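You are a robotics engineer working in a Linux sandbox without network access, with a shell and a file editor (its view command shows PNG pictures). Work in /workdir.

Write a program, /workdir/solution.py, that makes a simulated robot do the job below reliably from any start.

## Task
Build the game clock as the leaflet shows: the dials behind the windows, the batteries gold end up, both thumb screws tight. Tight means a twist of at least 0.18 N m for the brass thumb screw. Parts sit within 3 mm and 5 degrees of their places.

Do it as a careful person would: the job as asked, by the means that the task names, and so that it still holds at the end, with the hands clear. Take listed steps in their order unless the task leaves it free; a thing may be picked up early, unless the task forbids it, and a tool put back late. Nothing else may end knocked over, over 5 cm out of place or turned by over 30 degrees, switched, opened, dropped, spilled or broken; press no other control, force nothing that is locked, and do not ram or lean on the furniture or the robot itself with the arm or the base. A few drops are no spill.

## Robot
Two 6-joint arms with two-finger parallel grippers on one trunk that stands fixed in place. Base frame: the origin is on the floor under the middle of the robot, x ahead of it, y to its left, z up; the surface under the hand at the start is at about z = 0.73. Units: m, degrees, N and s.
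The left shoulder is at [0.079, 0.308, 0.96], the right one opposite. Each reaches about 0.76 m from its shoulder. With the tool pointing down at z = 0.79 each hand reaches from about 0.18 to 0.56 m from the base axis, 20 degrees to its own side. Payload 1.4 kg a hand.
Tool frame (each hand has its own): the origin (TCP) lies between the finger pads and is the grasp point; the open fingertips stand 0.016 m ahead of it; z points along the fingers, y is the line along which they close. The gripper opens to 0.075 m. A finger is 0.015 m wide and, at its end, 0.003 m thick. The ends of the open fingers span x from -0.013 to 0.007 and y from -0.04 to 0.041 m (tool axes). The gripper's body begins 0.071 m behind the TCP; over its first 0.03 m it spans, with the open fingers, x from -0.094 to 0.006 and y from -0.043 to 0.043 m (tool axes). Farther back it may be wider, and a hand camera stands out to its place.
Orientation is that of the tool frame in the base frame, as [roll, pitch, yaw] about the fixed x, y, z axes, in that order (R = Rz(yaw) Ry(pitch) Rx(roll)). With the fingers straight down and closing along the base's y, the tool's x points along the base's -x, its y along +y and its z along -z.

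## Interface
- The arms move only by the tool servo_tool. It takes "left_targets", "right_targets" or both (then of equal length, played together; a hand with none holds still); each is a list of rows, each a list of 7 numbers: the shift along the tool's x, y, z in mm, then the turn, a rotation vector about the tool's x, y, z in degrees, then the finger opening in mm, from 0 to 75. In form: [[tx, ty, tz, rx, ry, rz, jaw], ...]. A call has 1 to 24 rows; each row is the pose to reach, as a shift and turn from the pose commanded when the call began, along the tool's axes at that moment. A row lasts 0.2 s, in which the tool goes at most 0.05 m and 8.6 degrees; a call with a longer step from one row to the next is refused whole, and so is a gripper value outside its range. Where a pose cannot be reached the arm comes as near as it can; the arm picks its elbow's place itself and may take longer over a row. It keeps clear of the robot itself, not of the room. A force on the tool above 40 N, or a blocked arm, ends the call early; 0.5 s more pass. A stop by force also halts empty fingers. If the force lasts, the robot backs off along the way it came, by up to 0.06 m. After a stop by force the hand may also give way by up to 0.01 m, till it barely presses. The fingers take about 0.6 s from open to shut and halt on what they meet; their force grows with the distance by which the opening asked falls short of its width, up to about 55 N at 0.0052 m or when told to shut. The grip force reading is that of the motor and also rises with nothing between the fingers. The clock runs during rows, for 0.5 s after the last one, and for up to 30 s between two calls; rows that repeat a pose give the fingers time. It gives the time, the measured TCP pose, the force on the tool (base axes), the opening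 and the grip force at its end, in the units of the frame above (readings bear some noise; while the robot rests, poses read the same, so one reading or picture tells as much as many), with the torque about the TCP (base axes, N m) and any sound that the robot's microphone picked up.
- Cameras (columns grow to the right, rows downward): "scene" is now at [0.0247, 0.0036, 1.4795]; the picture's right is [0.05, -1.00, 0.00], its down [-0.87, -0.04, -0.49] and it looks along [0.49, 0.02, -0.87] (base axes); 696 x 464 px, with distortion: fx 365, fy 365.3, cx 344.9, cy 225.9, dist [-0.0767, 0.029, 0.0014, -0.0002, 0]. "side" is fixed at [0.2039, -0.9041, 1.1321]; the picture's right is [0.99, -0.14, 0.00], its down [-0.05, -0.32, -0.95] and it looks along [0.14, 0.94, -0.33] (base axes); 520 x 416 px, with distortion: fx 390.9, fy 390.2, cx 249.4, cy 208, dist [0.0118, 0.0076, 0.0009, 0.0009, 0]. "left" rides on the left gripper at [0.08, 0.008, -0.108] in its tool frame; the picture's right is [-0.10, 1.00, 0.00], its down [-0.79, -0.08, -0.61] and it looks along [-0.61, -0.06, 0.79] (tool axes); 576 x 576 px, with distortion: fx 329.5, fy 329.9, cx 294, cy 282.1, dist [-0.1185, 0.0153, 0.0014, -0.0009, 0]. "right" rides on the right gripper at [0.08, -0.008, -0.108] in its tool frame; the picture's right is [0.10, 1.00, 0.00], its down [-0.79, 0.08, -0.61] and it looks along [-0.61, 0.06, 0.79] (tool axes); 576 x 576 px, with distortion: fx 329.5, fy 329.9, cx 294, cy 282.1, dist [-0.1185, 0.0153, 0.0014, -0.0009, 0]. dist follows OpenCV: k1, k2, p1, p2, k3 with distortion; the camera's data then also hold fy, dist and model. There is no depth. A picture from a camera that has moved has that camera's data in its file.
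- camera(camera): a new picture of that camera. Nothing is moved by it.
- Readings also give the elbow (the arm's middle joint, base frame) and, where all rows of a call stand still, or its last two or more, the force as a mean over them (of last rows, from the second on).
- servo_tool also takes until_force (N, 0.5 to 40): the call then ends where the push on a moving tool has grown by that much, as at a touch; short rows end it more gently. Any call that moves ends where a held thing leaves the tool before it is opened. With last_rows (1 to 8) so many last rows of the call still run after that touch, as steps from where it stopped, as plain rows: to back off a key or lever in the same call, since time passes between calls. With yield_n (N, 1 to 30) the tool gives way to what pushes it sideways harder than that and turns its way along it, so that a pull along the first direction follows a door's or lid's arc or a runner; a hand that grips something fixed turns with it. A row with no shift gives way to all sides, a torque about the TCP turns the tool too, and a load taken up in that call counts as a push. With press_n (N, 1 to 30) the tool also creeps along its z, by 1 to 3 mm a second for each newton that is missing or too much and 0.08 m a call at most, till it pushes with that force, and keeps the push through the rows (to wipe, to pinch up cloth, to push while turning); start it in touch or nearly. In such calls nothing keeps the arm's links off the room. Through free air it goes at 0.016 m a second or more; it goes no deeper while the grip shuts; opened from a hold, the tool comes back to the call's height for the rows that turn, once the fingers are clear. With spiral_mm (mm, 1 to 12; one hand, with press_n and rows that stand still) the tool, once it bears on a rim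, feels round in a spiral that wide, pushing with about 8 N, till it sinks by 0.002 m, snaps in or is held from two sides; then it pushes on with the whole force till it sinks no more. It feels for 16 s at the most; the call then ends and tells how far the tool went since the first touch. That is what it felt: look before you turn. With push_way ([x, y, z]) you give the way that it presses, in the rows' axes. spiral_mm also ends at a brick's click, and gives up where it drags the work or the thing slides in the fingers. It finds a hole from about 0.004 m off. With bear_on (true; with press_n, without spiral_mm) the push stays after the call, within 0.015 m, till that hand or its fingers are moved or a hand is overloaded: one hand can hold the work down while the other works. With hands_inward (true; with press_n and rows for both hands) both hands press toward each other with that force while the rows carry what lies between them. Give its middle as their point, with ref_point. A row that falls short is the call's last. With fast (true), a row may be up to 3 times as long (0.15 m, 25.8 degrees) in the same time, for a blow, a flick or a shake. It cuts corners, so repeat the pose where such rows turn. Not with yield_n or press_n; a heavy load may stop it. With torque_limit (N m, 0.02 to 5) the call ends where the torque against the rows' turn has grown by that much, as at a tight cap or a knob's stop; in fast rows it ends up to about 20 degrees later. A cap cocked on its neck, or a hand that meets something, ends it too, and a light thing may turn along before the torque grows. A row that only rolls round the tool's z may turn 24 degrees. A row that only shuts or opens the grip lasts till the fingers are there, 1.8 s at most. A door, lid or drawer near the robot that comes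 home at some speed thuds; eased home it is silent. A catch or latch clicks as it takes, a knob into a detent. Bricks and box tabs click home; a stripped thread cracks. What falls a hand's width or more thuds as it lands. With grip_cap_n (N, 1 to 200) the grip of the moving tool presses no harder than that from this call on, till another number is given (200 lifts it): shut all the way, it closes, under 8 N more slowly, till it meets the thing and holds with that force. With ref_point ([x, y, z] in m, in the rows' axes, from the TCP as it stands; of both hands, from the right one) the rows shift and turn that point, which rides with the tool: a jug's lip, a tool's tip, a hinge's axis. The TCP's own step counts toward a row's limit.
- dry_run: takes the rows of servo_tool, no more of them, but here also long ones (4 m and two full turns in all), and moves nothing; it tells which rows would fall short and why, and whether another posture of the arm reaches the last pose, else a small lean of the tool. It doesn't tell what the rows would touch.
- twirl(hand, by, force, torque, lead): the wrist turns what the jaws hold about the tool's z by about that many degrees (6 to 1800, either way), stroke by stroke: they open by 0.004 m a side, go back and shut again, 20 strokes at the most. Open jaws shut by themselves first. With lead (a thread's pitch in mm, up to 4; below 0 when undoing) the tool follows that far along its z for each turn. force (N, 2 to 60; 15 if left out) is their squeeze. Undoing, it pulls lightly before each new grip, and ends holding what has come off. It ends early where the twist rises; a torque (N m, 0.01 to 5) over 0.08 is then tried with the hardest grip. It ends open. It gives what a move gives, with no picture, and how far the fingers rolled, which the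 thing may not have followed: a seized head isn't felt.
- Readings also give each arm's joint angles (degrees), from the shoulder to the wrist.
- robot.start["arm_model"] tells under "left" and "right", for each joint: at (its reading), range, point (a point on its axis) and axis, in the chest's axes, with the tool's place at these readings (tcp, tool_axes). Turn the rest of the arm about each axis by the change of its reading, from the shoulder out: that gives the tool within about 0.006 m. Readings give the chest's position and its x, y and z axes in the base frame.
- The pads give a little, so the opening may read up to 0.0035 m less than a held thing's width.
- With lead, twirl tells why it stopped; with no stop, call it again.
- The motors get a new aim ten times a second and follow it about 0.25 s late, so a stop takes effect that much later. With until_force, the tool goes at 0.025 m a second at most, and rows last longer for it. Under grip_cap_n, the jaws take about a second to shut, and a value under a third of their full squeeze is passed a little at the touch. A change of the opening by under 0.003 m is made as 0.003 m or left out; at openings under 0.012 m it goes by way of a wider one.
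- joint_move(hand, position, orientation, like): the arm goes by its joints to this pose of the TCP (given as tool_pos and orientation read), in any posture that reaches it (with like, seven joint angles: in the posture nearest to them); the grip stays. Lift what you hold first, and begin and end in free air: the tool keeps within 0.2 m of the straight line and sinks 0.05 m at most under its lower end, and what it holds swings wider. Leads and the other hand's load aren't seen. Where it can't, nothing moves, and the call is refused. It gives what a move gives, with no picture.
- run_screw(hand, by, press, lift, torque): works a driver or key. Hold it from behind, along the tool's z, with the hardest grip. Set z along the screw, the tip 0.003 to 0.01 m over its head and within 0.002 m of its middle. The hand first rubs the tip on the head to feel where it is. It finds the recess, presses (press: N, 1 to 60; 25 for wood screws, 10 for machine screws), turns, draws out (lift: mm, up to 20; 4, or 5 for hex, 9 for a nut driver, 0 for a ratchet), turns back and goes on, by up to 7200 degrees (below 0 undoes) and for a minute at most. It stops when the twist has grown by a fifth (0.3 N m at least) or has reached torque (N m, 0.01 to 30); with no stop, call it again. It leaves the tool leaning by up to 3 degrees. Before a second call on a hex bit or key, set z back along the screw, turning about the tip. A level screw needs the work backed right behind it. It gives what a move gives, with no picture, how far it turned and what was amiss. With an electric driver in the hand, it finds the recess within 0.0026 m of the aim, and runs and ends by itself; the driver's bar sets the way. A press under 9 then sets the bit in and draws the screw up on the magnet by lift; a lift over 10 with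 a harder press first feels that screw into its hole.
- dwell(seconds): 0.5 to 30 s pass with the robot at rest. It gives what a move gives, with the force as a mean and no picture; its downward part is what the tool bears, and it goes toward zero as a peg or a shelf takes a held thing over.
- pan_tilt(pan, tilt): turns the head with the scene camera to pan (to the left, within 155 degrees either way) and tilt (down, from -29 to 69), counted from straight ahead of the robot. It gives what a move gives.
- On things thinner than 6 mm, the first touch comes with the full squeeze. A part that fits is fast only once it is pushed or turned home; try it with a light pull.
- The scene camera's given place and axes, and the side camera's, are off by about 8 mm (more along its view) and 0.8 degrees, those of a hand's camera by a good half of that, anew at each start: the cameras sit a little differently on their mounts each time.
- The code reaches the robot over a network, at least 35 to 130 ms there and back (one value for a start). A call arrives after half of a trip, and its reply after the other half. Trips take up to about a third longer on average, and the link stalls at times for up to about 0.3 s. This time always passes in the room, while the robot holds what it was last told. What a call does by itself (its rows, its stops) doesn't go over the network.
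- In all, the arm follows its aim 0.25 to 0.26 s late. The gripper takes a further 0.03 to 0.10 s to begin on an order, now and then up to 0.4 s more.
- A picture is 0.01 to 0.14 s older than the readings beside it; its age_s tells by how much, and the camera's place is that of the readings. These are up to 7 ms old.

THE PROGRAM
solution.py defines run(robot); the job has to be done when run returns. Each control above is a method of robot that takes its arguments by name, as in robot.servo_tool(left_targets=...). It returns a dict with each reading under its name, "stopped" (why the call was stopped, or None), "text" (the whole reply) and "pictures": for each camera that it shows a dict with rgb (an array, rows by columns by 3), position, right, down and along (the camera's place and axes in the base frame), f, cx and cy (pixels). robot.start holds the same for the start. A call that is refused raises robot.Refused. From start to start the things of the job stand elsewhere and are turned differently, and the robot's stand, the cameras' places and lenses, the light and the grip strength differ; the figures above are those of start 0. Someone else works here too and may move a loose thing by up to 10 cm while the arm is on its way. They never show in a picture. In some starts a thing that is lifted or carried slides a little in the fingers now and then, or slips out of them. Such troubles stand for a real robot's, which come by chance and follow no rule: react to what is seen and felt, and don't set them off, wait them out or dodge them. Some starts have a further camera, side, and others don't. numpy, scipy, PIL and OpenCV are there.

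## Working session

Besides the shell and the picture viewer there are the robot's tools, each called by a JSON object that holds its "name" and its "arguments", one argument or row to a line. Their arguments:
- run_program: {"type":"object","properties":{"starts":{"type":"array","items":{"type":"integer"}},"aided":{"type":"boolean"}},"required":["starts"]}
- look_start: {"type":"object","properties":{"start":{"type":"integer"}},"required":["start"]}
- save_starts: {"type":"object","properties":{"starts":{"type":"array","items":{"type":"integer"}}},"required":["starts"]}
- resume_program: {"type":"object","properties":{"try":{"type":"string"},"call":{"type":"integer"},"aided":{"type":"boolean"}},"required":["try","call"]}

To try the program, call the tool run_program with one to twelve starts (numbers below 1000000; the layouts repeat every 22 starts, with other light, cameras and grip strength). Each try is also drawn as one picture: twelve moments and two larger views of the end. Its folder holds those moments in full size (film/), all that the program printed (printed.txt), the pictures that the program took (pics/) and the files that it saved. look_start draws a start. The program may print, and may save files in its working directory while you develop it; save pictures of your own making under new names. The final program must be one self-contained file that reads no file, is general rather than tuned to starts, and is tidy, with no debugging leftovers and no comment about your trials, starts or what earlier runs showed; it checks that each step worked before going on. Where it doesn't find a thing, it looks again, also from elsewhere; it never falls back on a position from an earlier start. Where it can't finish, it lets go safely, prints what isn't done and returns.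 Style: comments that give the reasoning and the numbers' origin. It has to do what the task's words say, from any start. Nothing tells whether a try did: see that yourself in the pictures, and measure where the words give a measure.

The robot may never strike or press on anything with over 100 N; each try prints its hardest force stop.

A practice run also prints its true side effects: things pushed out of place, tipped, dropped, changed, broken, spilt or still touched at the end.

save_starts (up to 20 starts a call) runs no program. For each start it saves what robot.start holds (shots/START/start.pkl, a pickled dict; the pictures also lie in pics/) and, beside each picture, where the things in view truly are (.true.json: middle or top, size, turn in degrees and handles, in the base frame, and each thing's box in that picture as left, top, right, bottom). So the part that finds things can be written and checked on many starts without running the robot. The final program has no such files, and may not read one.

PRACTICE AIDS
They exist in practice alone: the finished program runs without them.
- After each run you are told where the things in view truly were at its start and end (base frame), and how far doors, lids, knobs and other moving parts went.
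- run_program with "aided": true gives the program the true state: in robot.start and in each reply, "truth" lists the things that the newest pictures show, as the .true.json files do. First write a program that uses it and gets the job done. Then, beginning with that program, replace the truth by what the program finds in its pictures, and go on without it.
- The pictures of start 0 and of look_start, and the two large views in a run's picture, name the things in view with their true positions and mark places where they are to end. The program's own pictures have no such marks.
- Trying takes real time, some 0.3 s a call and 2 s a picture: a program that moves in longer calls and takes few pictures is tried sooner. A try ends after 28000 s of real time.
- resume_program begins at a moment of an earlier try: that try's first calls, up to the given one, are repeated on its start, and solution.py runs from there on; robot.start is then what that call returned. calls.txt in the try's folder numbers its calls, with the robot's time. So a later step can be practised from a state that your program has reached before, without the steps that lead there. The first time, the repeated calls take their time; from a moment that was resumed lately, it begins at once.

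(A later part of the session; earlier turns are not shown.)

```bash
cd /workdir; sed -n 1,215p src/40_vision.py
```

```text
# --------------------------------------------------------------------------------- vision

# Edges are sought in these mixtures of R, G and B; brightness counts little, since shadows
# change it too.
MIX = np.array([[1, -0.5, -0.5], [0, 0.87, -0.87], [0.2, 0.2, 0.2]], np.float32)
PAINT_MIX = np.array(list(PAINT.values())) @ MIX.T

# Typical looks of each colour in light, in shade and (brass) when it mirrors the table:
# log(R / G), log(B / G) and log(G / the table's G), each channel raised by 8 against noise.
LOOKS = {"table": ((-0.75, 0, 0), (-0.5, 0, 0.3), (-0.75, -0.03, -0.7), (-0.38, 0, 0.3)),
         "wood": ((0.5, -0.5, -0.6), (0.33, -0.3, -0.3), (0.5, -0.35, -1.3), (0.25, -0.3, -1.0)),
         "pine": ((0.08, -0.25, 0.6), (0.05, -0.35, -0.1), (0.05, -0.18, 0.7)),
         "brass": ((0.25, -1.2, 0.2), (0.2, -0.7, 0.5), (0.1, -1.2, -0.6), (-0.25, -0.9, -0.8),
                   (0.45, -0.95, -1.15)),
         "orange": ((0.75, -1.0, -0.2), (0.62, -0.55, 0.1)),
         "red": ((1.25, -0.05, -0.7), (0.8, 0, -0.2)),
         "blue": ((-0.8, 0.8, -0.8), (-0.6, 0.5, -1.1)),
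         "dark": ((0, 0.05, -0.9), (0, 0, -1.7), (-0.25, 0, -1.3), (-0.05, 0.03, -0.25)),
         "white": ((0, 0, 0.8), (-0.08, 0, 0.45), (0, 0.02, 0.25))}


def colour_table():
    """The nearest look for each cell of a grid over the three logarithms (16 steps a unit)."""
    looks = np.array(sum(LOOKS.values(), ()))
    names = np.array([COLOURS.index(name) for name in LOOKS for _ in LOOKS[name]], np.uint8)
    ticks = np.arange(-40, 40) / 16
    return np.array([names[norm((grid([red], ticks, ticks)[:, None] - looks) * (1, 1, 0.3)).argmin(1)]
                     for red in ticks]).reshape(80, 80, 80)


def agreement():
    """What a label (column) says for a surface of a colour (row): 1 for it, below 0 against."""
    table = np.full((len(COLOURS), UNSEEN + 1), -1.0, np.float32)
    table[:, COLOURS.index("table")], table[:, UNSEEN] = -1.5, 0
    np.fill_diagonal(table, 1)
    mistakes = {"wood": dict(dark=0, orange=0.3, brass=0, pine=-0.3), "pine": dict(white=0.3),
                "white": dict(pine=0, dark=-0.3), "orange": dict(wood=0, brass=0.3),
                "brass": dict(wood=0, pine=0, dark=0, orange=0.25), "blue": dict(dark=0),
                "dark": dict(wood=-0.3, table=-0.5), "hole": dict(dark=1, wood=0),
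                "thread": dict(white=2, dark=1, pine=1, brass=0)}
    for colour, labels in mistakes.items():
        table[COLOURS.index(colour), [COLOURS.index(label) for label in labels]] = list(labels.values())
    table[[COLOURS.index(colour) for colour in ("steel", "glass", "slot", "bezel", "stem")]] = 0
    # A polished stem mirrors the table when it stands, and the ceiling when it lies.
    table[COLOURS.index("stem"), [COLOURS.index(label) for label in ("white", "dark", "pine")]] = 1, 0.4, 0.4
    return table


LABELS, AGREE = colour_table(), agreement()


class Lens:
    """A camera's optics, and what its pictures have told of its colour cast and exposure."""
    casts, exposure = (), PAINT["table"][1]

    def __init__(self, picture):
        self.f = np.array([picture["f"], picture["fy"]])
        self.centre = np.array([picture["cx"], picture["cy"]])
        self.dist = np.array(picture["dist"], float)
        self.size = np.array(picture["rgb"].shape[1::-1])

    def project(self, points):
        """Pixels of points in the camera's axes; those behind it land far outside."""
        depth = np.maximum(points[..., 2], 5 * MM)
        x, y = points[..., 0] / depth, points[..., 1] / depth
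        k1, k2, p1, p2, k3 = self.dist
        r = np.minimum(x * x + y * y, 4)
        gain = 1 + r * (k1 + r * (k2 + r * k3))
        seen = np.stack([x * gain + 2 * p1 * x * y + p2 * (r + 2 * x * x),
                         y * gain + 2 * p2 * x * y + p1 * (r + 2 * y * y)], -1)
        return np.where(depth[..., None] > 5 * MM, np.clip(seen, -3, 3), -3) * self.f + self.centre

    def rays(self, pixels):
        K = np.array([[self.f[0], 0, self.centre[0]], [0, self.f[1], self.centre[1]], Z])
        flat = cv2.undistortPointsIter(np.asarray(pixels, float).reshape(-1, 1, 2), K, self.dist,
                                       None, None, (cv2.TERM_CRITERIA_COUNT, 15, 0))
        return np.c_[flat[:, 0], np.ones(len(flat))]


def lookup(image, pixels):
    """An image's values at pixels; its border stands for everything outside."""
    u = np.clip(pixels[..., 0] + 0.5, 0, image.shape[1] - 1).astype(int)
    v = np.clip(pixels[..., 1] + 0.5, 0, image.shape[0] - 1).astype(int)
    return image[v, u]


def cast(scene, rays):
    """Casts camera rays at (shape, pose) pairs; what they miss is taken for table."""
    depth, colour, face = np.full(len(rays), 9.0), np.zeros(len(rays), int), np.zeros(len(rays), int)
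    ways = unit(rays)
    for shape, T in scene:
        middle = apply(T, shape.middle)
        near = np.flatnonzero(norm(middle - ways * (ways @ middle)[:, None]) < shape.radius)
        if len(near):
            found = shape.cast(inv(T)[:3, 3], rays[near] @ T[:3, :3])
            first = found[0] < depth[near]
            depth[near[first]], colour[near[first]], face[near[first]] = (a[first] for a in found)
    return depth, colour, face


class View:
    """One picture, with its colours sorted out and the robot's own hand masked."""

    def __init__(self, picture, lens):
        self.lens = lens
        rgb = cv2.GaussianBlur(picture["rgb"].astype(np.float32), (0, 0), 0.7)
        # The grey gripper body fills the bottom middle of every picture: the white reference.
        height, width = rgb.shape[:2]
        grey = rgb[-height // 10:, 2 * width // 5:3 * width // 5].mean((0, 1))
        lens.casts += (grey / grey[1],)
        rgb /= np.median(lens.casts, 0)
        log = np.log(rgb + 8)
        red, blue = log[..., 0] - log[..., 1], log[..., 2] - log[..., 1]
        teal = rgb[::4, ::4, 1][(red[::4, ::4] < -0.45) & (np.abs(blue[::4, ::4]) < 0.2)]
        if len(teal) > 800:
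            lens.exposure = float(np.median(teal))
        self.exposure = lens.exposure  # DEV
        self.features = rgb @ MIX.T * np.float32(PAINT["table"][1] / lens.exposure)
        cells = (np.clip(a * 16 + 40.5, 0, 79).astype(np.uint8)
                 for a in (red, blue, log[..., 1] - np.float32(np.log(lens.exposure + 8))))
        self.light = cv2.dilate(self.features[..., 2], np.ones((5, 5)))
        self.colours = LABELS[tuple(cells)]
        self.labels = self.colours

    def hide(self, mask):
        self.labels = np.where(mask, np.uint8(UNSEEN), self.colours)

    def marks(self, shape, T, others):
        """The edges of a shape at pose T that should show, among the other things.

        Returns points on them, the direction across each and the step of colour that way. A
        crease within one colour has a step of unknown sign, and so has mirroring steel.
        """
        pixel = norm(apply(T, shape.middle)) / self.lens.f[0]
        piece, spot, way = shape.edges(inv(T)[:3, 3], pixel * np.clip(shape.radius / pixel / 25, 3, 8))
        points = shape.place(piece, spot)
        seen = apply(T, points)
        keep = lookup(self.labels, self.lens.project(seen)) != UNSEEN
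        if (rim := shape.end_rim(inv(T)[:3, 3])) is not None:
            keep &= np.abs(points[:, 2] - rim[2]) < 1.5 * MM
        keep = np.flatnonzero(keep)
        seen = seen[keep]
        across = unit(np.cross(seen, way[keep] @ T[:3, :3].T))
        ray, aside = seen / seen[:, 2:], across * 1.3 / self.lens.f[0]
        found = cast([(shape, T)] + others, np.vstack([ray, ray - aside, ray + aside]))
        depth, colour, face = (a.reshape(3, -1) for a in found)
        # Where no table shows behind a thing, it is mostly a light wall, the leaflet or deep shade.
        beyond, bare = self.lens.project(np.array([ray - 4 * aside, ray + 4 * aside])), depth[1:] >= 9
        colour[1:][bare & (lookup(self.colours, beyond) == COLOURS.index("white"))] = COLOURS.index("white")
        colour[1:][bare & (lookup(self.features[..., 2], beyond) < 15)] = COLOURS.index("dark")
        plain = colour[1] == colour[2]
        shows = ~plain | (face[1] != face[2]) | (np.abs(depth[1] - depth[2]) > 8 * MM)
        shows &= depth[0] > seen[:, 2] - 0.6 * MM
        step = PAINT_MIX[colour[2]] - PAINT_MIX[colour[1]] * ~plain[:, None]
        plain |= np.isin(colour[1:], (COLOURS.index("steel"), COLOURS.index("stem"))).any(0)
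        points, across = points[keep], across @ T[:3, :3]
        if shape in DOMED:
            # With a rounding of 2 to 3 mm, half of that is gone 17 degrees from side-on.
            points[:, 2] += DOME * across[:, 2] ** 16 * (points[:, 2] > shape.high[2] - MM / 10) * ~plain
        return points[shows], across[shows], step[shows], plain[shows]

    def slopes(self, T, points, across):
        """Where marks fall, their normals there, and how far a small motion moves them."""
        seen = apply(T, points)
        pixels = self.lens.project(seen)
        by_axis = (self.lens.project(seen[:, None] + T[:3, :3].T * 1e-5) - pixels[:, None]) / 1e-5
        along = np.einsum("nk,nkp->np", np.cross(across, seen @ T[:3, :3]), by_axis)
        normals = unit(along[:, ::-1] * (1, -1))
        normals *= np.sign(np.einsum("nk,nkp,np->n", across, by_axis, normals))[:, None]
        slope = np.einsum("nkp,np->nk", by_axis, normals)
        return pixels, normals, np.c_[slope, np.cross(points, slope)]

    def crossings(self, pixels, normals, step, plain, reach):
        """Edges of the right colour step along each normal: offsets and strengths (0 to 1)."""
        offsets = np.arange(-reach - 1.5, reach + 1.6, 0.5)
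        profile = 0
        for aside in (-1.2, 0, 1.2):
            at = (pixels + aside * normals[:, ::-1] * (1, -1))[:, None] + offsets[:, None] * normals[:, None]
            profile = profile + cv2.remap(self.features, at.astype(np.float32), None, cv2.INTER_LINEAR,
                                          borderMode=cv2.BORDER_REPLICATE) / 3
        rise = np.einsum("nsk,nk->ns", profile[:, 4:] - profile[:, :-4], unit(step))
        rise[plain] = np.abs(rise[plain])
        before, here, after = rise[:, :-2], rise[:, 1:-1], rise[:, 2:]
        # Steps under 2 are grain; a third of the expected step counts in full.
        full = np.clip(norm(step) / 3, 6, 18)[:, None]
        strength = np.clip((here - 2) / full, 0, 1) * (here >= before) * (here > after)
        fine = 0.25 * np.clip((before - after) / np.minimum(before - 2 * here + after, -1e-6), -1, 1)
        return offsets[3:-3] + fine, strength

    def search(self, T, marks, prior, rng):
        """The motion within the prior that lays the most marks on edges (cross-entropy search)."""
        points, across, step, plain = (m[::len(m) // 200 + 1] for m in marks)
        pixels, normals, J = self.slopes(T, points, across)
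        doubt = np.sqrt(np.einsum("ni,ij,nj->n", J, prior, J).mean())
        if doubt < 0.6:
            return np.zeros(6)
        reach = int(min(3.5 * doubt + 2, 45))
        strength = self.crossings(pixels, normals, step, plain, reach)[1] * np.where(plain, 0.4, 1)[:, None]
        root = np.linalg.cholesky(prior)
        J, mean, scatter = J @ root, np.zeros(6), np.eye(6) * 1.5
        for _ in range(6):
            blur = max(0.35 * np.sqrt(np.einsum("ni,ij,nj->n", J, scatter, J).mean()), 0.7)
            bell = np.exp(-0.5 * (np.arange(-int(6 * blur), int(6 * blur) + 1) / (2 * blur)) ** 2)
            near = np.minimum(cv2.filter2D(strength, -1, bell[None], borderType=cv2.BORDER_CONSTANT), 1)
            tries = np.vstack([mean, rng.multivariate_normal(mean, scatter, 400)])
            column = np.clip((tries @ J.T + reach) * 2 + 0.5, 0, near.shape[1] - 1).astype(int)
            score = 60 * near[np.arange(len(J)), column].mean(1) - 0.5 * norm(tries) ** 2
            best = tries[np.argsort(-score)[:24]]
            mean, scatter = best[:8].mean(0), np.cov(best.T) + 0.05 * scatter
        return root @ mean

    def align(self, marker, T, prior, rng):
        """Fits a pose near T (with this covariance) to the edges that marker(pose) names.

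        Returns the motion from T, the edges' information on it (matrix, vector), the share of
```

```bash
cd /workdir/dev; cat /tmp/t6a.txt | cut -c1-110; python vw.py 054_start229 33 34 q >/dev/null; cp ../v/a.png ../v/b.png; python vw.py 054_start227 27 28 q > /dev/null; python - <<'EOF'
import cv2,numpy as np
cv2.imwrite('/workdir/v/a.png',np.vstack([cv2.imread('/workdir/v/b.png'),cv2.imread('/workdir/v/a.png')]))
EOF
```

```text
193 37 eye [-171   11  141] 0.76 sh0.66 n77 [-4.  -2.   0.9  1.9] | 0.79 sh0.70 n78 [-6.6 -3.6  0.9  3.4]
193 38 eye [-171   11  141] 0.91 sh0.67 n74 [-0.5 -0.3  0.1  0.4] | 0.74 sh0.67 n76 [-2.2 -1.2  0.2  1.3]
193 39 eye [-171   11  141] 0.93 sh0.67 n74 [-0.4 -0.1  0.   0.2] | 0.75 sh0.67 n75 [-2.  -0.8  0.1  0.9]
193 40 eye [-171   11  140] - | -
194 23 eye [-136  -11   45] 0.82 sh0.61 n81 [-4.9 -2.3 -0.8  2.6] | 0.70 sh0.64 n76 [-2.6 -4.1 -0.6  3.2]
194 24 eye [-135  -10   44] 0.77 sh0.64 n87 [ 0.7 -1.3  0.1 -0.2] | 0.77 sh0.64 n88 [ 0.9 -1.7  0.1 -0.1]
194 25 eye [-135  -10   46] 0.59 sh0.64 n88 [ 0.5 -0.2  0.  -0.2] | 0.58 sh0.64 n87 [ 0.8 -0.4  0.  -0.3]
194 26 eye [-135  -10   46] 0.76 sh0.64 n88 [ 0.2 -0.4 -0.  -0. ] | 0.77 sh0.64 n87 [ 0.3 -0.6 -0.  -0.1]
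196 23 eye [-130    5  140] 0.97 sh0.78 n73 [-0.   0.  -0.  -0.3] | 0.95 sh0.78 n73 [-0.4  0.7 -0.  -0.4]
196 24 eye [-129    5  140] 1.00 sh0.78 n72 [-0.1 -0.4  0.1  0.2] | 0.99 sh0.80 n73 [-0.9 -2.7  0.2  1.3]
196 25 eye [-130    5  140] 1.00 sh0.78 n72 [-0.1 -0.4  0.   0.2] | 1.00 sh0.79 n73 [-0.2 -1.6  0.   0.6]
196 26 eye [-130    5  140] 0.96 sh0.59 n25 [ 0.1  0.2 -0.  -0. ] | 1.00 sh0.59 n25 [ 1.7  1.1 -0.1 -0.9]
197 35 eye [-139    6  117] 0.96 sh0.82 n72 [ 0.  -0.1 -0.1 -0.2] | 0.96 sh0.80 n72 [-0.3 -0.1 -0.2 -0.1]
197 36 eye [-139    6  117] 0.99 sh0.79 n72 [-0.5 -0.3 -0.1  0.1] | 0.96 sh0.79 n71 [-0.1 -0.4 -0.1 -0.1]
197 37 eye [-139    6  117] 0.97 sh0.79 n72 [-0.  -0.1 -0.   0.1] | 0.96 sh0.79 n72 [ 0.6 -0.2 -0.  -0.3]
197 38 eye [-139    6  117] 1.00 sh0.31 n13 [-0.1  0.1 -0.  -0. ] | 1.00 sh0.33 n13 [ 1.   1.2  0.  -1. ]
198 27 eye [-128    9  144] 1.00 sh0.77 n72 [-2.  -0.   0.6  1. ] | 1.00 sh0.76 n71 [-3.  -0.6  0.6  1.8]
198 28 eye [-129    9  142] 0.91 sh0.77 n70 [-0.   0.5 -0.2 -0.1] | 0.96 sh0.77 n72 [ 2.6  0.2 -0.6 -0.8]
198 29 eye [-129    9  142] 0.85 sh0.74 n71 [ 0.9  0.3 -0.2 -0.4] | 0.94 sh0.76 n72 [ 3.5 -0.  -0.4 -1.1]
198 30 eye [-129    9  142] 1.00 sh0.57 n32 [ 0.9 -0.  -0.1 -0.4] | 1.00 sh0.58 n33 [ 3.1  0.3 -0.1 -1.4]
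199 33 eye [-103   10  184] 0.91 sh0.77 n81 [-1.  -1.  -0.  -0.5] | 0.91 sh0.77 n83 [-0.6 -4.7  0.1 -0.3]
199 34 eye [-100    9  186] 0.91 sh0.76 n81 [-0.2 -0.2 -0.2  0. ] | 0.99 sh0.76 n82 [ 0.1 -3.6 -0.4 -0.2]
199 35 eye [-100    9  186] 0.93 sh0.76 n82 [-0.1  0.3 -0.   0.2] | 0.92 sh0.76 n81 [-0.2  0.5 -0.1  0.3]
199 36 eye [-101    9  185] 0.87 sh0.67 n39 [ 0.2 -0.1 -0.1 -0.1] | 0.95 sh0.64 n39 [ 1.   0.4 -0.5 -0.6]
200 33 eye [140 -12  90] 0.81 sh0.83 n78 [ 0.8  1.  -0.2 -1. ] | 0.83 sh0.83 n78 [ 0.5  1.  -0.2 -0.9]
200 34 eye [140 -12  86] 0.71 sh0.82 n78 [ 0.2 -0.2  0.  -0.2] | 0.72 sh0.83 n78 [ 0.2 -0.4 -0.  -0.3]
200 35 eye [141 -13  86] 0.65 sh0.82 n78 [-0.  0.  0.  0.] | 0.67 sh0.82 n78 [-0. -0.  0. -0.]
200 36 eye [141 -13  86] 0.64 sh0.83 n77 [-0.3  0.1  0.   0.1] | 0.69 sh0.83 n77 [-0.5  0.3  0.   0.2]
201 35 eye [-108    5  163] 0.97 sh0.74 n61 [0.9 0.1 0.3 0. ] | 0.97 sh0.73 n60 [ 1.6 -0.1  0.3 -0.3]
201 36 eye [-109    5  163] 0.97 sh0.73 n60 [-0.5 -0.1 -0.   0.2] | 0.95 sh0.70 n62 [-1.4 -0.6 -0.   0.8]
201 37 eye [-109    5  162] 0.97 sh0.70 n60 [-0.2  0.  -0.   0.1] | 0.92 sh0.70 n61 [-0.3  0.1 -0.   0.2]
201 38 eye [-109    5  162] 1.00 sh0.65 n54 [ 0.1  0.2  0.  -0. ] | 1.00 sh0.66 n55 [-0.   1.7  0.  -0.3]
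202 27 eye [-99   8 181] 0.89 sh0.75 n82 [ 1.3 -0.  -0.1 -0.4] | 0.91 sh0.75 n82 [ 1.3  0.1 -0.1 -0.4]
202 28 eye [-99   7 182] 1.00 sh0.74 n82 [-0.7  0.4  0.   0.4] | 1.00 sh0.75 n82 [-1.   1.3  0.   0.6]
202 29 eye [-100    7  181] 1.00 sh0.74 n82 [-0.1  0.3 -0.  -0. ] | 1.00 sh0.75 n82 [-0.2  0.9 -0.  -0.1]
202 30 eye [-100    7  180] 0.90 sh0.68 n48 [ 0.1  0.2  0.  -0.1] | 0.92 sh0.68 n49 [ 0.9  1.3 -0.  -0.7]
203 36 eye [ 52  12 218] 0.94 sh0.61 n84 [-0.4  0.1  0.2  0.2] | 0.94 sh0.61 n84 [-0.7 -0.2  0.3  0.1]
203 37 eye [ 52  12 218] 0.84 sh0.60 n84 [-0.   0.  -0.2  0.1] | 0.83 sh0.60 n83 [ 0.9  0.9 -0.3 -0.6]
203 38 eye [ 52  12 217] 0.92 sh0.60 n83 [-0.   0.  -0.1  0. ] | 0.91 sh0.60 n84 [-0.2 -0.1 -0.1 -0. ]
203 39 eye [ 52  12 218] 0.99 sh0.60 n83 [ 0.2  0.1 -0.  -0.2] | 0.98 sh0.60 n84 [ 0.4  0.4 -0.  -0.8]
204 49 eye [-104    5  182] 1.00 sh0.72 n88 [ 0.5  0.2 -0.3 -0.2] | 1.00 sh0.72 n88 [ 0.3  1.5 -0.3  0.1]
204 50 eye [-104    4  182] 1.00 sh0.73 n89 [-0.4  0.3  0.2 -0. ] | 0.81 sh0.73 n87 [-1.5 -1.5  0.4  1. ]
204 51 eye [-104    4  182] 1.00 sh0.74 n87 [-0.2  0.2  0.1  0.1] | 1.00 sh0.73 n87 [-0.3 -0.6  0.2  0.3]
204 52 eye [-104    4  181] 0.98 sh0.68 n57 [-0.1  0.3  0.1  0.1] | 1.00 sh0.67 n56 [-1.4  1.8  0.1  0.7]
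205 30 eye [97 -9 99] 0.64 sh0.47 n77 [-1.1 -0.3 -0.2  0.7] | 0.72 sh0.49 n78 [-2.9 -0.1 -0.2  0.7]
205 31 eye [ 97 -11 101] 0.76 sh0.47 n79 [ 0.5 -0.5  0.1 -0.2] | 0.79 sh0.49 n79 [-0.3 -0.8  0.1 -0.9]
205 32 eye [ 96 -11 101] 0.60 sh0.47 n77 [-0.1 -0.1 -0.  -0. ] | 0.63 sh0.48 n78 [ 0.3 -0.3  0.1 -0.8]
205 33 eye [ 96 -11 101] 0.58 sh0.47 n77 [ 0.8 -0.2  0.  -0.5] | 0.64 sh0.47 n79 [ 0.9 -0.3  0.  -0.6]
206 31 eye [ 56  -4 178] 0.98 sh0.40 n58 [ 0.6  0.3 -0.2 -0.4] | 0.98 sh0.40 n59 [ 3.1  0.8 -0.2 -2. ]
206 32 eye [ 56  -5 178] 1.00 sh0.41 n58 [-1.3 -0.9  0.2  0.9] | 1.00 sh0.43 n57 [-7.7 -4.4  0.2  5.6]
206 33 eye [ 55  -4 180] 1.00 sh0.45 n57 [-1.3 -0.7  0.1  0.9] | 1.00 sh0.42 n57 [-4.7 -2.3  0.   3.4]
206 34 eye [ 53  -4 181] 0.80 sh0.33 n30 [ 1.7  1.8  0.  -1.2] | 1.00 sh0.32 n30 [11.9  8.3  0.1 -8.7]
207 43 eye [-143    6   69] 0.97 sh0.65 n69 [0.1 0.3 0.  0.2] | 0.96 sh0.65 n70 [-0.5  1.3  0.1  0.7]
207 44 eye [-143    7   69] 0.84 sh0.65 n69 [-0.4 -0.2  0.1  0.2] | 0.82 sh0.65 n70 [-0.5 -0.6  0.   0. ]
207 45 eye [-143    7   68] 0.84 sh0.65 n69 [ 0.1 -0.   0.   0. ] | 0.79 sh0.66 n69 [ 0.9 -0.2  0.1 -0.5]
207 46 eye [-143    7   68] - | -
208 33 eye [ 58  -4 207] 1.00 sh0.57 n70 [-0.5  0.   0.1  0.6] | 0.97 sh0.57 n70 [-0.9 -0.3  0.1  1. ]
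208 34 eye [ 57  -4 208] 0.71 sh0.58 n70 [-0.2 -0.7 -0.1  0.3] | 1.00 sh0.60 n70 [-2.5 -4.6 -0.6  1.2]
208 35 eye [ 55  -5 214] 1.00 sh0.60 n70 [ 0.1 -0.9 -0.1  0. ] | 1.00 sh0.58 n70 [ 0.2 -1.7 -0.1  0.1]
208 36 eye [ 55  -5 215] 1.00 sh0.45 n42 [-0.2  1.9  0.1 -0.2] | 1.00 sh0.46 n41 [ 0.7  2.5  0.2 -1.3]
209 56 eye [ 68   7 223] 0.97 sh0.66 n68 [-0.6  0.4 -0.1  0.4] | 0.99 sh0.63 n68 [-3.1  1.8 -0.1  2. ]
209 57 eye [ 67   7 223] 0.99 sh0.63 n67 [ 0.5 -0.1  0.1 -0.3] | 0.97 sh0.66 n71 [ 5.3 -3.1  0.3 -3.8]
209 58 eye [ 68   7 223] 0.97 sh0.63 n68 [0.  0.3 0.1 0.1] | 0.97 sh0.64 n68 [ 1.8 -0.7  0.2 -0.7]
209 59 eye [ 69   7 223] 1.00 sh0.65 n59 [ 0.5 -0.4  0.1 -0.4] | 1.00 sh0.65 n63 [ 1.5 -1.2  0.1 -1.1]
210 29 eye [119 -10 158] 0.99 sh0.83 n79 [ 1.1 -0.5 -0.2  0.1] | 0.99 sh0.83 n79 [ 1.2 -0.8 -0.2  0.1]
210 30 eye [118 -10 159] 1.00 sh0.83 n78 [ 1.2  0.2  0.  -0.4] | 0.99 sh0.82 n76 [ 2.5  1.   0.  -0.8]
210 31 eye [117 -10 158] 1.00 sh0.82 n78 [ 0.2  0.1  0.  -0.1] | 1.00 sh0.82 n77 [ 0.2  0.2  0.1 -0.1]
210 32 eye [117 -10 157] 1.00 sh0.39 n20 [-0.5  0.1  0.   0.3] | 0.95 sh0.40 n19 [-1.7  0.9 -0.   1.1]
211 27 eye [144 -10  91] 0.97 sh0.82 n74 [ 0.2  0.5 -0.1 -0.4] | 0.97 sh0.82 n74 [ 0.1  0.5 -0.1 -0.3]
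211 28 eye [145 -11  90] 1.00 sh0.82 n74 [-0.2 -0.1 -0.  -0. ] | 1.00 sh0.82 n74 [-0.4 -0.3 -0.1 -0.2]
211 29 eye [145 -11  90] 0.99 sh0.82 n74 [-0.2 -0.1 -0.  -0.1] | 0.97 sh0.83 n74 [-0.4 -0.3  0.  -0.2]
211 30 eye [145 -11  90] 1.00 sh0.18 n9 [ 0.  0. -0. -0.] | 1.00 sh0.17 n9 [ 0.3  0.  -0.   0. ]
212 41 eye [-83   8 201] 0.90 sh0.68 n77 [ 0.  -0.2 -0.   0.5] | 0.92 sh0.68 n76 [ 0.  -0.1  0.   0.5]
212 42 eye [-84   6 201] 0.85 sh0.67 n76 [-0.4 -0.1  0.3  0.3] | 0.83 sh0.69 n78 [-0.6  0.1  0.5  0.4]
212 43 eye [-85   7 200] 0.98 sh0.68 n73 [-0.3  0.1  0.2  0.2] | 0.98 sh0.68 n73 [-0.3  0.1  0.3  0.2]
212 44 eye [-85   7 200] 0.87 sh0.68 n74 [ 0.   0.1  0.1 -0. ] | 0.87 sh0.68 n74 [ 0.   0.1  0.1 -0. ]
213 39 eye [-86   6 205] 0.91 sh0.63 n77 [ 0.2 -0.1 -0.2 -0.2] | 0.93 sh0.64 n77 [ 0.2 -0.9 -0.2 -0.2]
213 40 eye [-85   6 206] 1.00 sh0.64 n72 [-0.2 -0.   0.1  0.1] | 1.00 sh0.64 n72 [-0.2 -0.2  0.2  0.1]
213 41 eye [-85   6 206] 0.91 sh0.63 n77 [-0.   0.3  0.1  0.1] | 0.89 sh0.63 n77 [-0.1  1.2  0.1  0.1]
213 42 eye [-86   6 205] 0.84 sh0.63 n51 [-0. -0. -0.  0.] | 0.65 sh0.63 n51 [-1.6 -0.1  0.  -0. ]
214 34 eye [  6  -3 222] 0.90 sh0.45 n39 [-0.2 -0.2  0.   0.1] | 0.90 sh0.45 n39 [ 0.6 -1.   0.  -0.5]
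214 35 eye [  6  -1 222] 0.62 sh0.46 n39 [-0.1  0.3 -0.  -0.1] | 0.58 sh0.50 n39 [ 7.4  2.6 -0.  -5.6]
214 36 eye [  7  -2 222] 0.99 sh0.46 n81 [-0.   0.3 -0.1 -0.2] | 0.99 sh0.46 n81 [ 0.7  1.6 -0.1 -2.1]
214 37 eye [  8  -2 221] 1.00 sh0.46 n75 [ 0.   0.2 -0.  -0.1] | 1.00 sh0.46 n39 [ 0.5  1.1  0.  -1.5]
215 23 eye [143 -10  93] 0.97 sh0.80 n72 [ 0.9 -0.6 -0.3 -0. ] | 0.96 sh0.79 n72 [ 1.3 -0.7 -0.3 -0.2]
215 24 eye [143 -10  93] 0.78 sh0.80 n72 [ 0.1 -0.1  0.1 -0.1] | 0.59 sh0.80 n72 [-1.1  0.4  0.1 -0.3]
215 25 eye [142 -10  93] 0.68 sh0.81 n72 [-0.6 -0.   0.   0. ] | 0.78 sh0.81 n71 [-1.3  0.2  0.1 -0.2]
215 26 eye [144 -10  88] 0.83 sh0.18 n8 [ 0.2 -0.1  0.  -0.3] | 0.61 sh0.19 n9 [-3.5  0.6  0.   2.4]
216 33 eye [105  -6 186] 0.41 sh0.69 n85 [-0.2  0.2  0.5  0.4] | 0.42 sh0.69 n85 [-0.1  1.4  0.5  0.7]
216 34 eye [105  -6 186] 0.85 sh0.74 n84 [ 0.6  0.   0.1 -0. ] | 0.99 sh0.71 n83 [0.6 0.7 0.1 0.1]
216 35 eye [104  -5 186] 0.85 sh0.73 n84 [ 0.2  0.3 -0.  -0. ] | 1.00 sh0.70 n84 [ 0.1  1.4 -0.   0.2]
216 36 eye [104  -5 186] 0.91 sh0.46 n23 [-0.1  0.2  0.   0. ] | 0.73 sh0.48 n29 [ 0.8  1.2  0.  -0.3]
217 52 eye [-185    4   78] 0.99 sh0.83 n83 [ 0.4  0.4  0.1 -0.3] | 0.95 sh0.82 n83 [ 0.3  1.   0.1 -0.6]
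217 53 eye [-185    4   79] 0.89 sh0.80 n83 [-0.9 -0.4  0.2  0.8] | 0.91 sh0.79 n85 [-3.9 -1.1  0.3  2.8]
217 54 eye [-186    5   77] 0.88 sh0.78 n84 [-0.7 -0.2  0.1  0.5] | 0.92 sh0.78 n83 [-2.7 -0.2  0.1  1.6]
217 55 eye [-186    5   75] 0.91 sh0.13 n10 [ 0.  0. -0. -0.] | 0.90 sh0.15 n9 [ 2.1  0.7  0.  -0.9]
```

View /workdir/v/a.png

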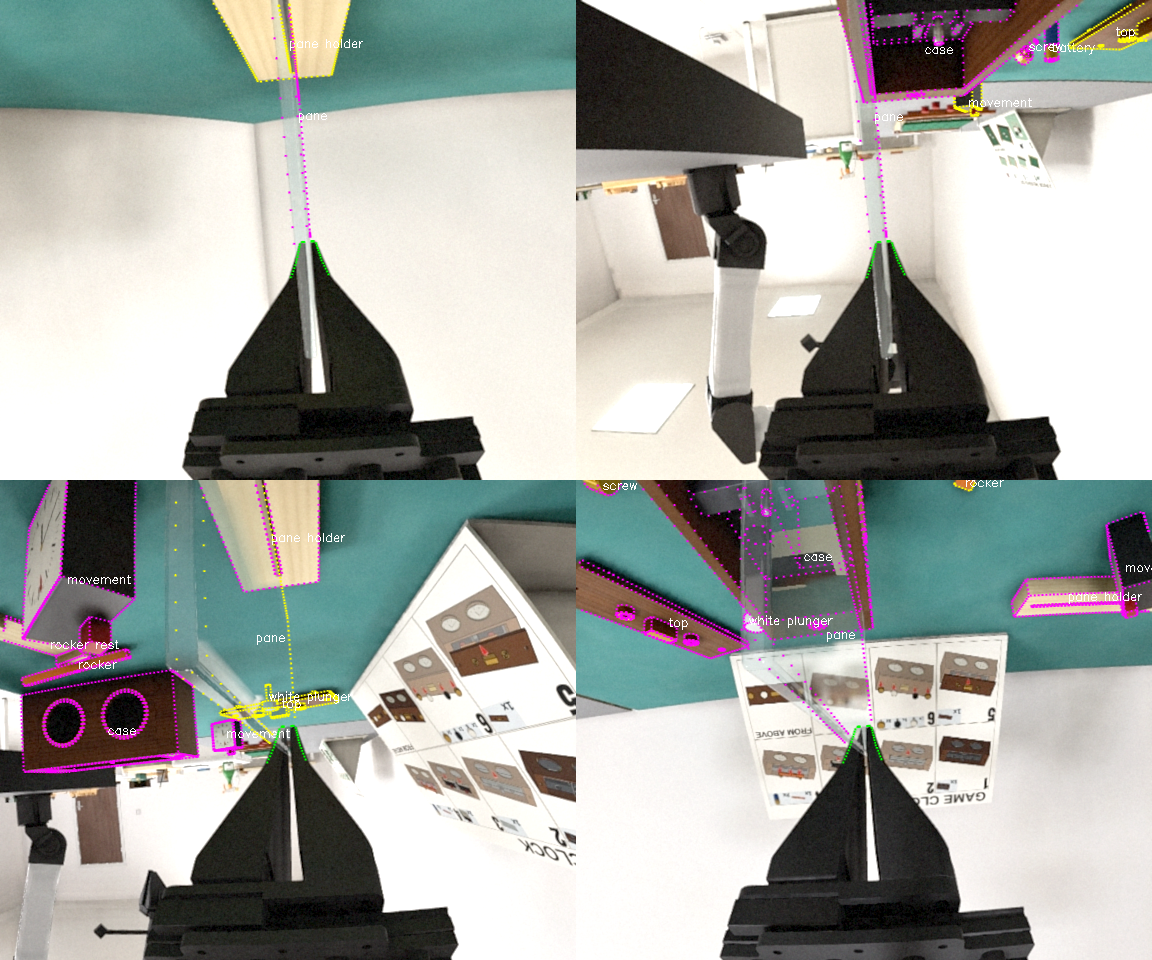

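```bash
cd /workdir; for s in 227 229; do awk '/== the pane/{f=1} f{print; n++} n>62{exit}' runs/054_start$s/log.txt | cut -c1-150; echo ------; done; tail -22 runs/054_start229/log.txt | cut -c1-150
```

```text
== the pane (part 1) | call 90 look 24 t 205 cpu 68
pane left cost 4.6 0 tilt 50/50 skew 11 t 113.5
  look 0 False True [-0.1, 0.2, 0.1, 0.0, 0.0, 0.0]
  look 1 False True [-0.0, 0.3, 0.0, -0.0, 0.0, 0.0]
  look 2 False False [-0.0, 0.2, -0.0, -0.0, 0.0, 0.0]
  miss [-2.4, 1.6, -0.6, -0.5, -0.2, 0.3]
  miss [3.6, -3.0, 2.7, 0.6, 0.0, -0.3]
  miss [0.4, 0.1, -2.1, 0.1, 0.2, -0.5]
  width 2.3 of 3.0, 55 N
  hold False False case True [0.0, 0.0, 0.0, 0.0, 0.0, 0.0]
  hold True False case True [-0.4, 3.7, -0.8, 2.5, -0.1, 0.4]
  hold False False case False [-0.0, 0.0, -0.0, 0.0, 0.0, 0.0]
Trouble: the case is not where it was.
== the pane (part 1) | call 124 look 31 t 266 cpu 75
pane left cost 3.7 0 tilt 14/50 skew 0 t 261.5
  hold False False case False [-0.0, 0.0, -0.0, 0.0, -0.0, 0.0]
  hold False False case True [0.0, 0.0, 0.0, 0.0, -0.0, 0.0]
  hold False False case False [-0.0, 0.0, -0.0, 0.0, -0.0, -0.0]
  thread [5.6, 5.2, 101.8, -0.1, -2.8, -0.3]
  thread [4.7, 3.9, 90.6, -0.2, -2.8, -0.2]
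  thread [-2.4, 4.8, 92.0, -0.1, -2.9, -0.2]
  thread [-2.3, 4.2, 85.2, 0.1, -0.7, -0.1]
  thread [-2.6, 3.6, 86.8, 1.3, 0.0, -0.1]
  peck 0 mouth 92.0 drop 23.4 [-1.7, 5.2, 89.2, 1.0, -0.1, -0.1]
  peck 1 mouth 92.0 drop 23.4 [-2.9, 3.7, 91.2, 0.4, 0.2, -0.3]
  hold False False case False [-0.0, 0.0, -0.0, 0.0, 0.0, -0.0]
  peck 2 mouth 92.0 drop 23.4 [-4.0, 1.3, 91.8, 0.1, 0.5, -0.1]
  peck 3 mouth 92.0 drop 23.4 [-2.7, 3.1, 91.7, 0.4, 0.3, 0.0]
  peck 4 mouth 92.0 drop 23.4 [-2.6, 3.6, 91.6, 0.2, 0.5, -0.4]
  peck 5 mouth 92.0 drop 23.4 [-3.3, 4.3, 90.2, 0.7, 0.8, -0.2]
  hold False False case False [0.0, 0.0, 0.0, 0.0, -0.0, 0.0]
  peck 6 mouth 92.0 drop 23.4 [-3.0, 4.0, 89.2, 0.7, 0.4, -0.1]
  peck 7 mouth 92.0 drop 23.4 [-3.3, 4.0, 88.0, 0.9, 0.4, 0.2]
  peck 8 mouth 92.0 drop 23.4 [-1.1, 4.9, 85.5, 1.0, 0.7, 0.3]
  hold False False case False [0.0, 0.0, 0.0, 0.0, -0.0, 0.0]
  peck 9 mouth 92.0 drop 23.4 [-0.5, 2.9, 84.5, 0.8, 0.1, 0.1]
  hold False False case False [0.0, -0.0, -0.0, -0.0, -0.0, -0.0]
  peck 10 mouth 92.0 drop 23.4 [-2.1, 3.6, 82.3, 1.0, 0.4, -0.2]
  hold False False case False [-0.0, -0.0, -0.0, -0.0, 0.0, -0.0]
  peck 11 mouth 92.0 drop 23.4 [-1.7, 4.0, 81.9, 0.8, 0.3, -0.2]
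  peck 12 mouth 92.0 drop 23.4 [-3.8, 4.8, 79.1, 1.2, 0.5, -0.4]
  hold False False case False [0.0, 0.0, 0.0, 0.0, -0.0, 0.0]
  peck 13 mouth 92.0 drop 23.4 [-0.6, 5.4, 77.9, 1.4, 0.4, -0.0]
  hold False False case False [-0.0, 0.0, 0.0, 0.0, 0.0, 0.0]
  peck 14 mouth 92.0 drop 23.4 [-2.3, 2.9, 77.2, 1.2, 0.2, 0.7]
  peck 15 mouth 92.0 drop 23.4 [-5.3, 3.0, 73.7, 1.2, 0.9, 0.3]
  hold False False case False [0.0, -0.0, 0.0, -0.0, -0.0, -0.0]
  peck 16 mouth 92.0 drop 23.4 [-0.8, 5.8, 71.5, 1.4, 0.6, -0.4]
  hold False False case False [-0.0, -0.0, 0.0, -0.0, -0.0, 0.0]
  peck 17 mouth 92.0 drop 23.4 [-3.9, 3.7, 68.9, 1.4, 0.6, -0.4]
  hold False False case False [0.0, -0.0, 0.0, -0.0, -0.0, -0.0]
Trouble: the pane does not go in.
== the pane (part 1) | call 175 look 45 t 356 cpu 89
pane left cost 5.1 0 tilt 14/50 skew 0 t 351.2
  hold False False case False [-0.0, -0.0, -0.0, -0.0, 0.0, 0.0]
  hold False False case True [0.0, 0.0, 0.0, 0.0, -0.0, 0.0]
  hold False False case False [-0.0, -0.0, -0.0, -0.0, 0.0, -0.0]
  thread [5.0, 5.9, 103.4, 0.1, -2.6, -0.4]
  thread [4.0, 3.2, 90.0, -0.2, -2.9, -0.1]
  thread [-5.7, 5.5, 93.3, 0.4, -2.6, 0.1]
  thread [-5.1, 3.6, 83.5, 0.1, -0.2, 0.3]
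  thread [-3.6, 3.0, 85.0, 0.9, 0.2, 0.2]
  peck 0 mouth 92.0 drop 23.4 [-4.2, 4.1, 89.5, 0.6, 0.2, 0.2]
------
== the pane (part 1) | call 114 look 30 t 230 cpu 47
pane left cost 7.8 0 tilt 70/70 skew 22 t 229.8
  look 0 False True [0.0, 0.0, 0.0, 0.0, 0.0, 0.0]
  look 1 False False [0.0, 0.0, 0.0, 0.0, 0.0, 0.0]
  look 2 True False [-0.0, -0.3, 0.1, -0.1, -0.0, 0.1]
  miss [-0.3, -1.6, -0.0, 0.1, -0.1, -0.5]
  width 1.9 of 3.0, 60 N
  hold True False case False [-1.9, -0.3, -0.2, 0.1, 1.2, -0.1]
  anchor [1.9, 0.4, 0.7, 0.0, 0.1, -0.2]
  hold True False case True [-1.1, 0.1, -0.1, 0.0, 0.6, 0.0]
  hold True False case False [-0.7, 0.0, -0.0, -0.0, 0.3, -0.0]
Trouble: the case is not where it was.
  anchor [2.2, -0.4, 0.6, 0.0, 0.0, 0.0]
== the pane (part 1) | call 141 look 37 t 281 cpu 54
pane left cost 4.6 0 tilt 14/70 skew 0 t 275.9
  anchor [-0.8, 0.9, -2.4, -0.1, -0.2, -0.2]
  anchor [1.8, 0.3, 1.1, 0.0, 0.1, -0.0]
  hold True False case True [-1.1, 0.0, -0.1, -0.0, 0.6, -0.0]
  hold True False case True [-0.4, 0.0, 0.0, 0.0, 0.3, -0.0]
  thread [4.9, 2.2, 99.9, -0.2, -3.0, -0.2]
  thread [3.0, 4.3, 90.9, -0.3, -2.9, 0.1]
  thread [-5.1, 3.2, 89.0, -0.4, -2.8, 0.3]
  thread [-4.0, 8.9, 86.9, 0.4, 0.0, 0.5]
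  thread [-1.2, -0.0, 86.7, 0.5, -0.2, 0.4]
  peck 0 mouth 92.0 drop 23.4 [3.3, 1.6, 86.9, 0.5, -0.4, -0.0]
  peck 1 mouth 92.0 drop 23.4 [9.3, 4.0, 83.8, 2.4, -2.3, -1.1]
  peck 2 mouth 92.0 drop 23.4 [3.6, 5.2, 84.9, 2.1, -1.3, -0.2]
  hold True False case False [-0.7, -0.0, 0.1, -0.0, 0.5, -0.0]
  peck 3 mouth 92.0 drop 23.4 [1.4, 1.1, 84.2, 1.6, -1.3, -0.3]
  peck 4 mouth 92.0 drop 23.4 [0.7, 3.3, 84.5, 1.6, -1.0, 0.2]
  peck 5 mouth 92.0 drop 23.4 [-0.0, 1.1, 84.0, 2.3, -1.3, -0.7]
  peck 6 mouth 92.0 drop 23.4 [0.8, 0.2, 84.0, 1.7, -1.3, -0.1]
  hold True False case False [-0.7, 0.0, 0.1, 0.0, 0.5, -0.0]
  peck 7 mouth 92.0 drop 23.4 [-1.3, -0.1, 83.6, 1.5, -1.1, -0.2]
  peck 8 mouth 92.0 drop 23.4 [-2.1, 1.7, 83.6, 1.5, -1.1, 0.7]
  peck 9 mouth 92.0 drop 23.4 [0.1, 1.8, 83.6, 2.0, -1.2, 0.7]
  peck 10 mouth 92.0 drop 23.4 [-0.6, 2.3, 83.6, 2.6, -1.4, -0.1]
Trouble: the pane does not go in.
  anchor [1.4, -1.0, 2.0, 0.1, 0.0, -0.1]
== the pane (part 1) | call 175 look 42 t 347 cpu 60
pane left cost 6.0 0 tilt 12/70 skew 0 t 342.2
  hold True False case True [-0.8, 0.0, 0.1, 0.0, 0.4, -0.0]
  hold True False case False [-0.8, 0.0, 0.1, 0.0, 0.4, 0.0]
  thread [5.9, 1.7, 100.7, -0.0, -3.1, -0.4]
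  thread [4.0, 3.9, 90.4, -0.3, -2.9, -0.2]
  thread [-4.9, 2.6, 88.5, -0.4, -2.7, -0.1]
  thread [-5.1, 9.6, 86.7, 0.5, 0.2, 0.6]
  thread [-2.9, 0.1, 85.9, 0.4, 0.1, 0.7]
  peck 0 mouth 92.0 drop 23.4 [0.4, 2.9, 88.5, 0.7, -0.4, 0.1]
  peck 1 mouth 92.0 drop 23.4 [-1.1, 0.9, 84.2, 1.1, -0.4, -0.1]
  peck 2 mouth 92.0 drop 23.4 [5.8, 2.1, 81.4, 2.5, -2.5, -1.0]
  peck 3 mouth 92.0 drop 23.4 [-0.3, 4.1, 82.5, 2.2, -1.3, -0.2]
  hold True False case False [-0.6, 0.0, 0.1, -0.0, 0.3, -0.0]
  peck 4 mouth 92.0 drop 23.4 [-1.4, 1.3, 82.4, 1.8, -1.2, -0.0]
  peck 5 mouth 92.0 drop 23.4 [-1.8, 0.8, 82.5, 1.7, -1.2, -0.2]
  peck 6 mouth 92.0 drop 23.4 [-2.2, 1.2, 82.0, 1.8, -1.4, -0.3]
  peck 7 mouth 92.0 drop 23.4 [-2.3, 2.6, 82.3, 1.9, -1.2, 0.1]
  hold True False case True [-0.7, 0.0, 0.1, 0.0, 0.4, -0.0]
  peck 8 mouth 92.0 drop 23.4 [-3.8, 0.8, 82.9, 1.8, -1.1, 0.0]
  peck 9 mouth 92.0 drop 23.4 [-2.0, 1.3, 82.4, 2.2, -1.3, 0.7]
  peck 10 mouth 92.0 drop 23.4 [0.1, 0.5, 82.8, 1.9, -1.2, 0.3]
  peck 11 mouth 92.0 drop 23.4 [-3.4, 1.5, 82.9, 2.7, -1.2, -0.1]
Trouble: the pane does not go in.
------
Trouble: there is no way to bring the pane to its place.
== choosing its place | call 274 look 60 t 543 cpu 133
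site None [1052.2 1052.2 1052.2]
== the pane (part 1) | call 274 look 60 t 543 cpu 144
Trouble: there is no way to bring the pane to its place.
== choosing its place | call 274 look 60 t 543 cpu 145
site None [1052.2 1052.2 1052.2]
== the pane (part 1) | call 274 look 60 t 543 cpu 156
Trouble: there is no way to bring the pane to its place.
== choosing its place | call 274 look 60 t 543 cpu 158
site None [1052.2 1052.2 1052.2]
== the pane (part 1) | call 274 look 60 t 543 cpu 169
Trouble: there is no way to bring the pane to its place.
== choosing its place | call 274 look 60 t 543 cpu 170
site None [1052.2 1052.2 1052.2]
Giving up on the pane (part 1).
Trouble: there is no way to bring the pane to its place.
Trouble: there is no way to bring the pane to its place.
Trouble: there is no way to bring the pane to its place.
Trouble: there is no way to bring the pane to its place.
Not done: the pane is not in; the movement is not in; the movement is not in; the rocker is not in; the battery is not in; the battery is not in; the 
== end | call 276 look 60 t 484 cpu 193
```

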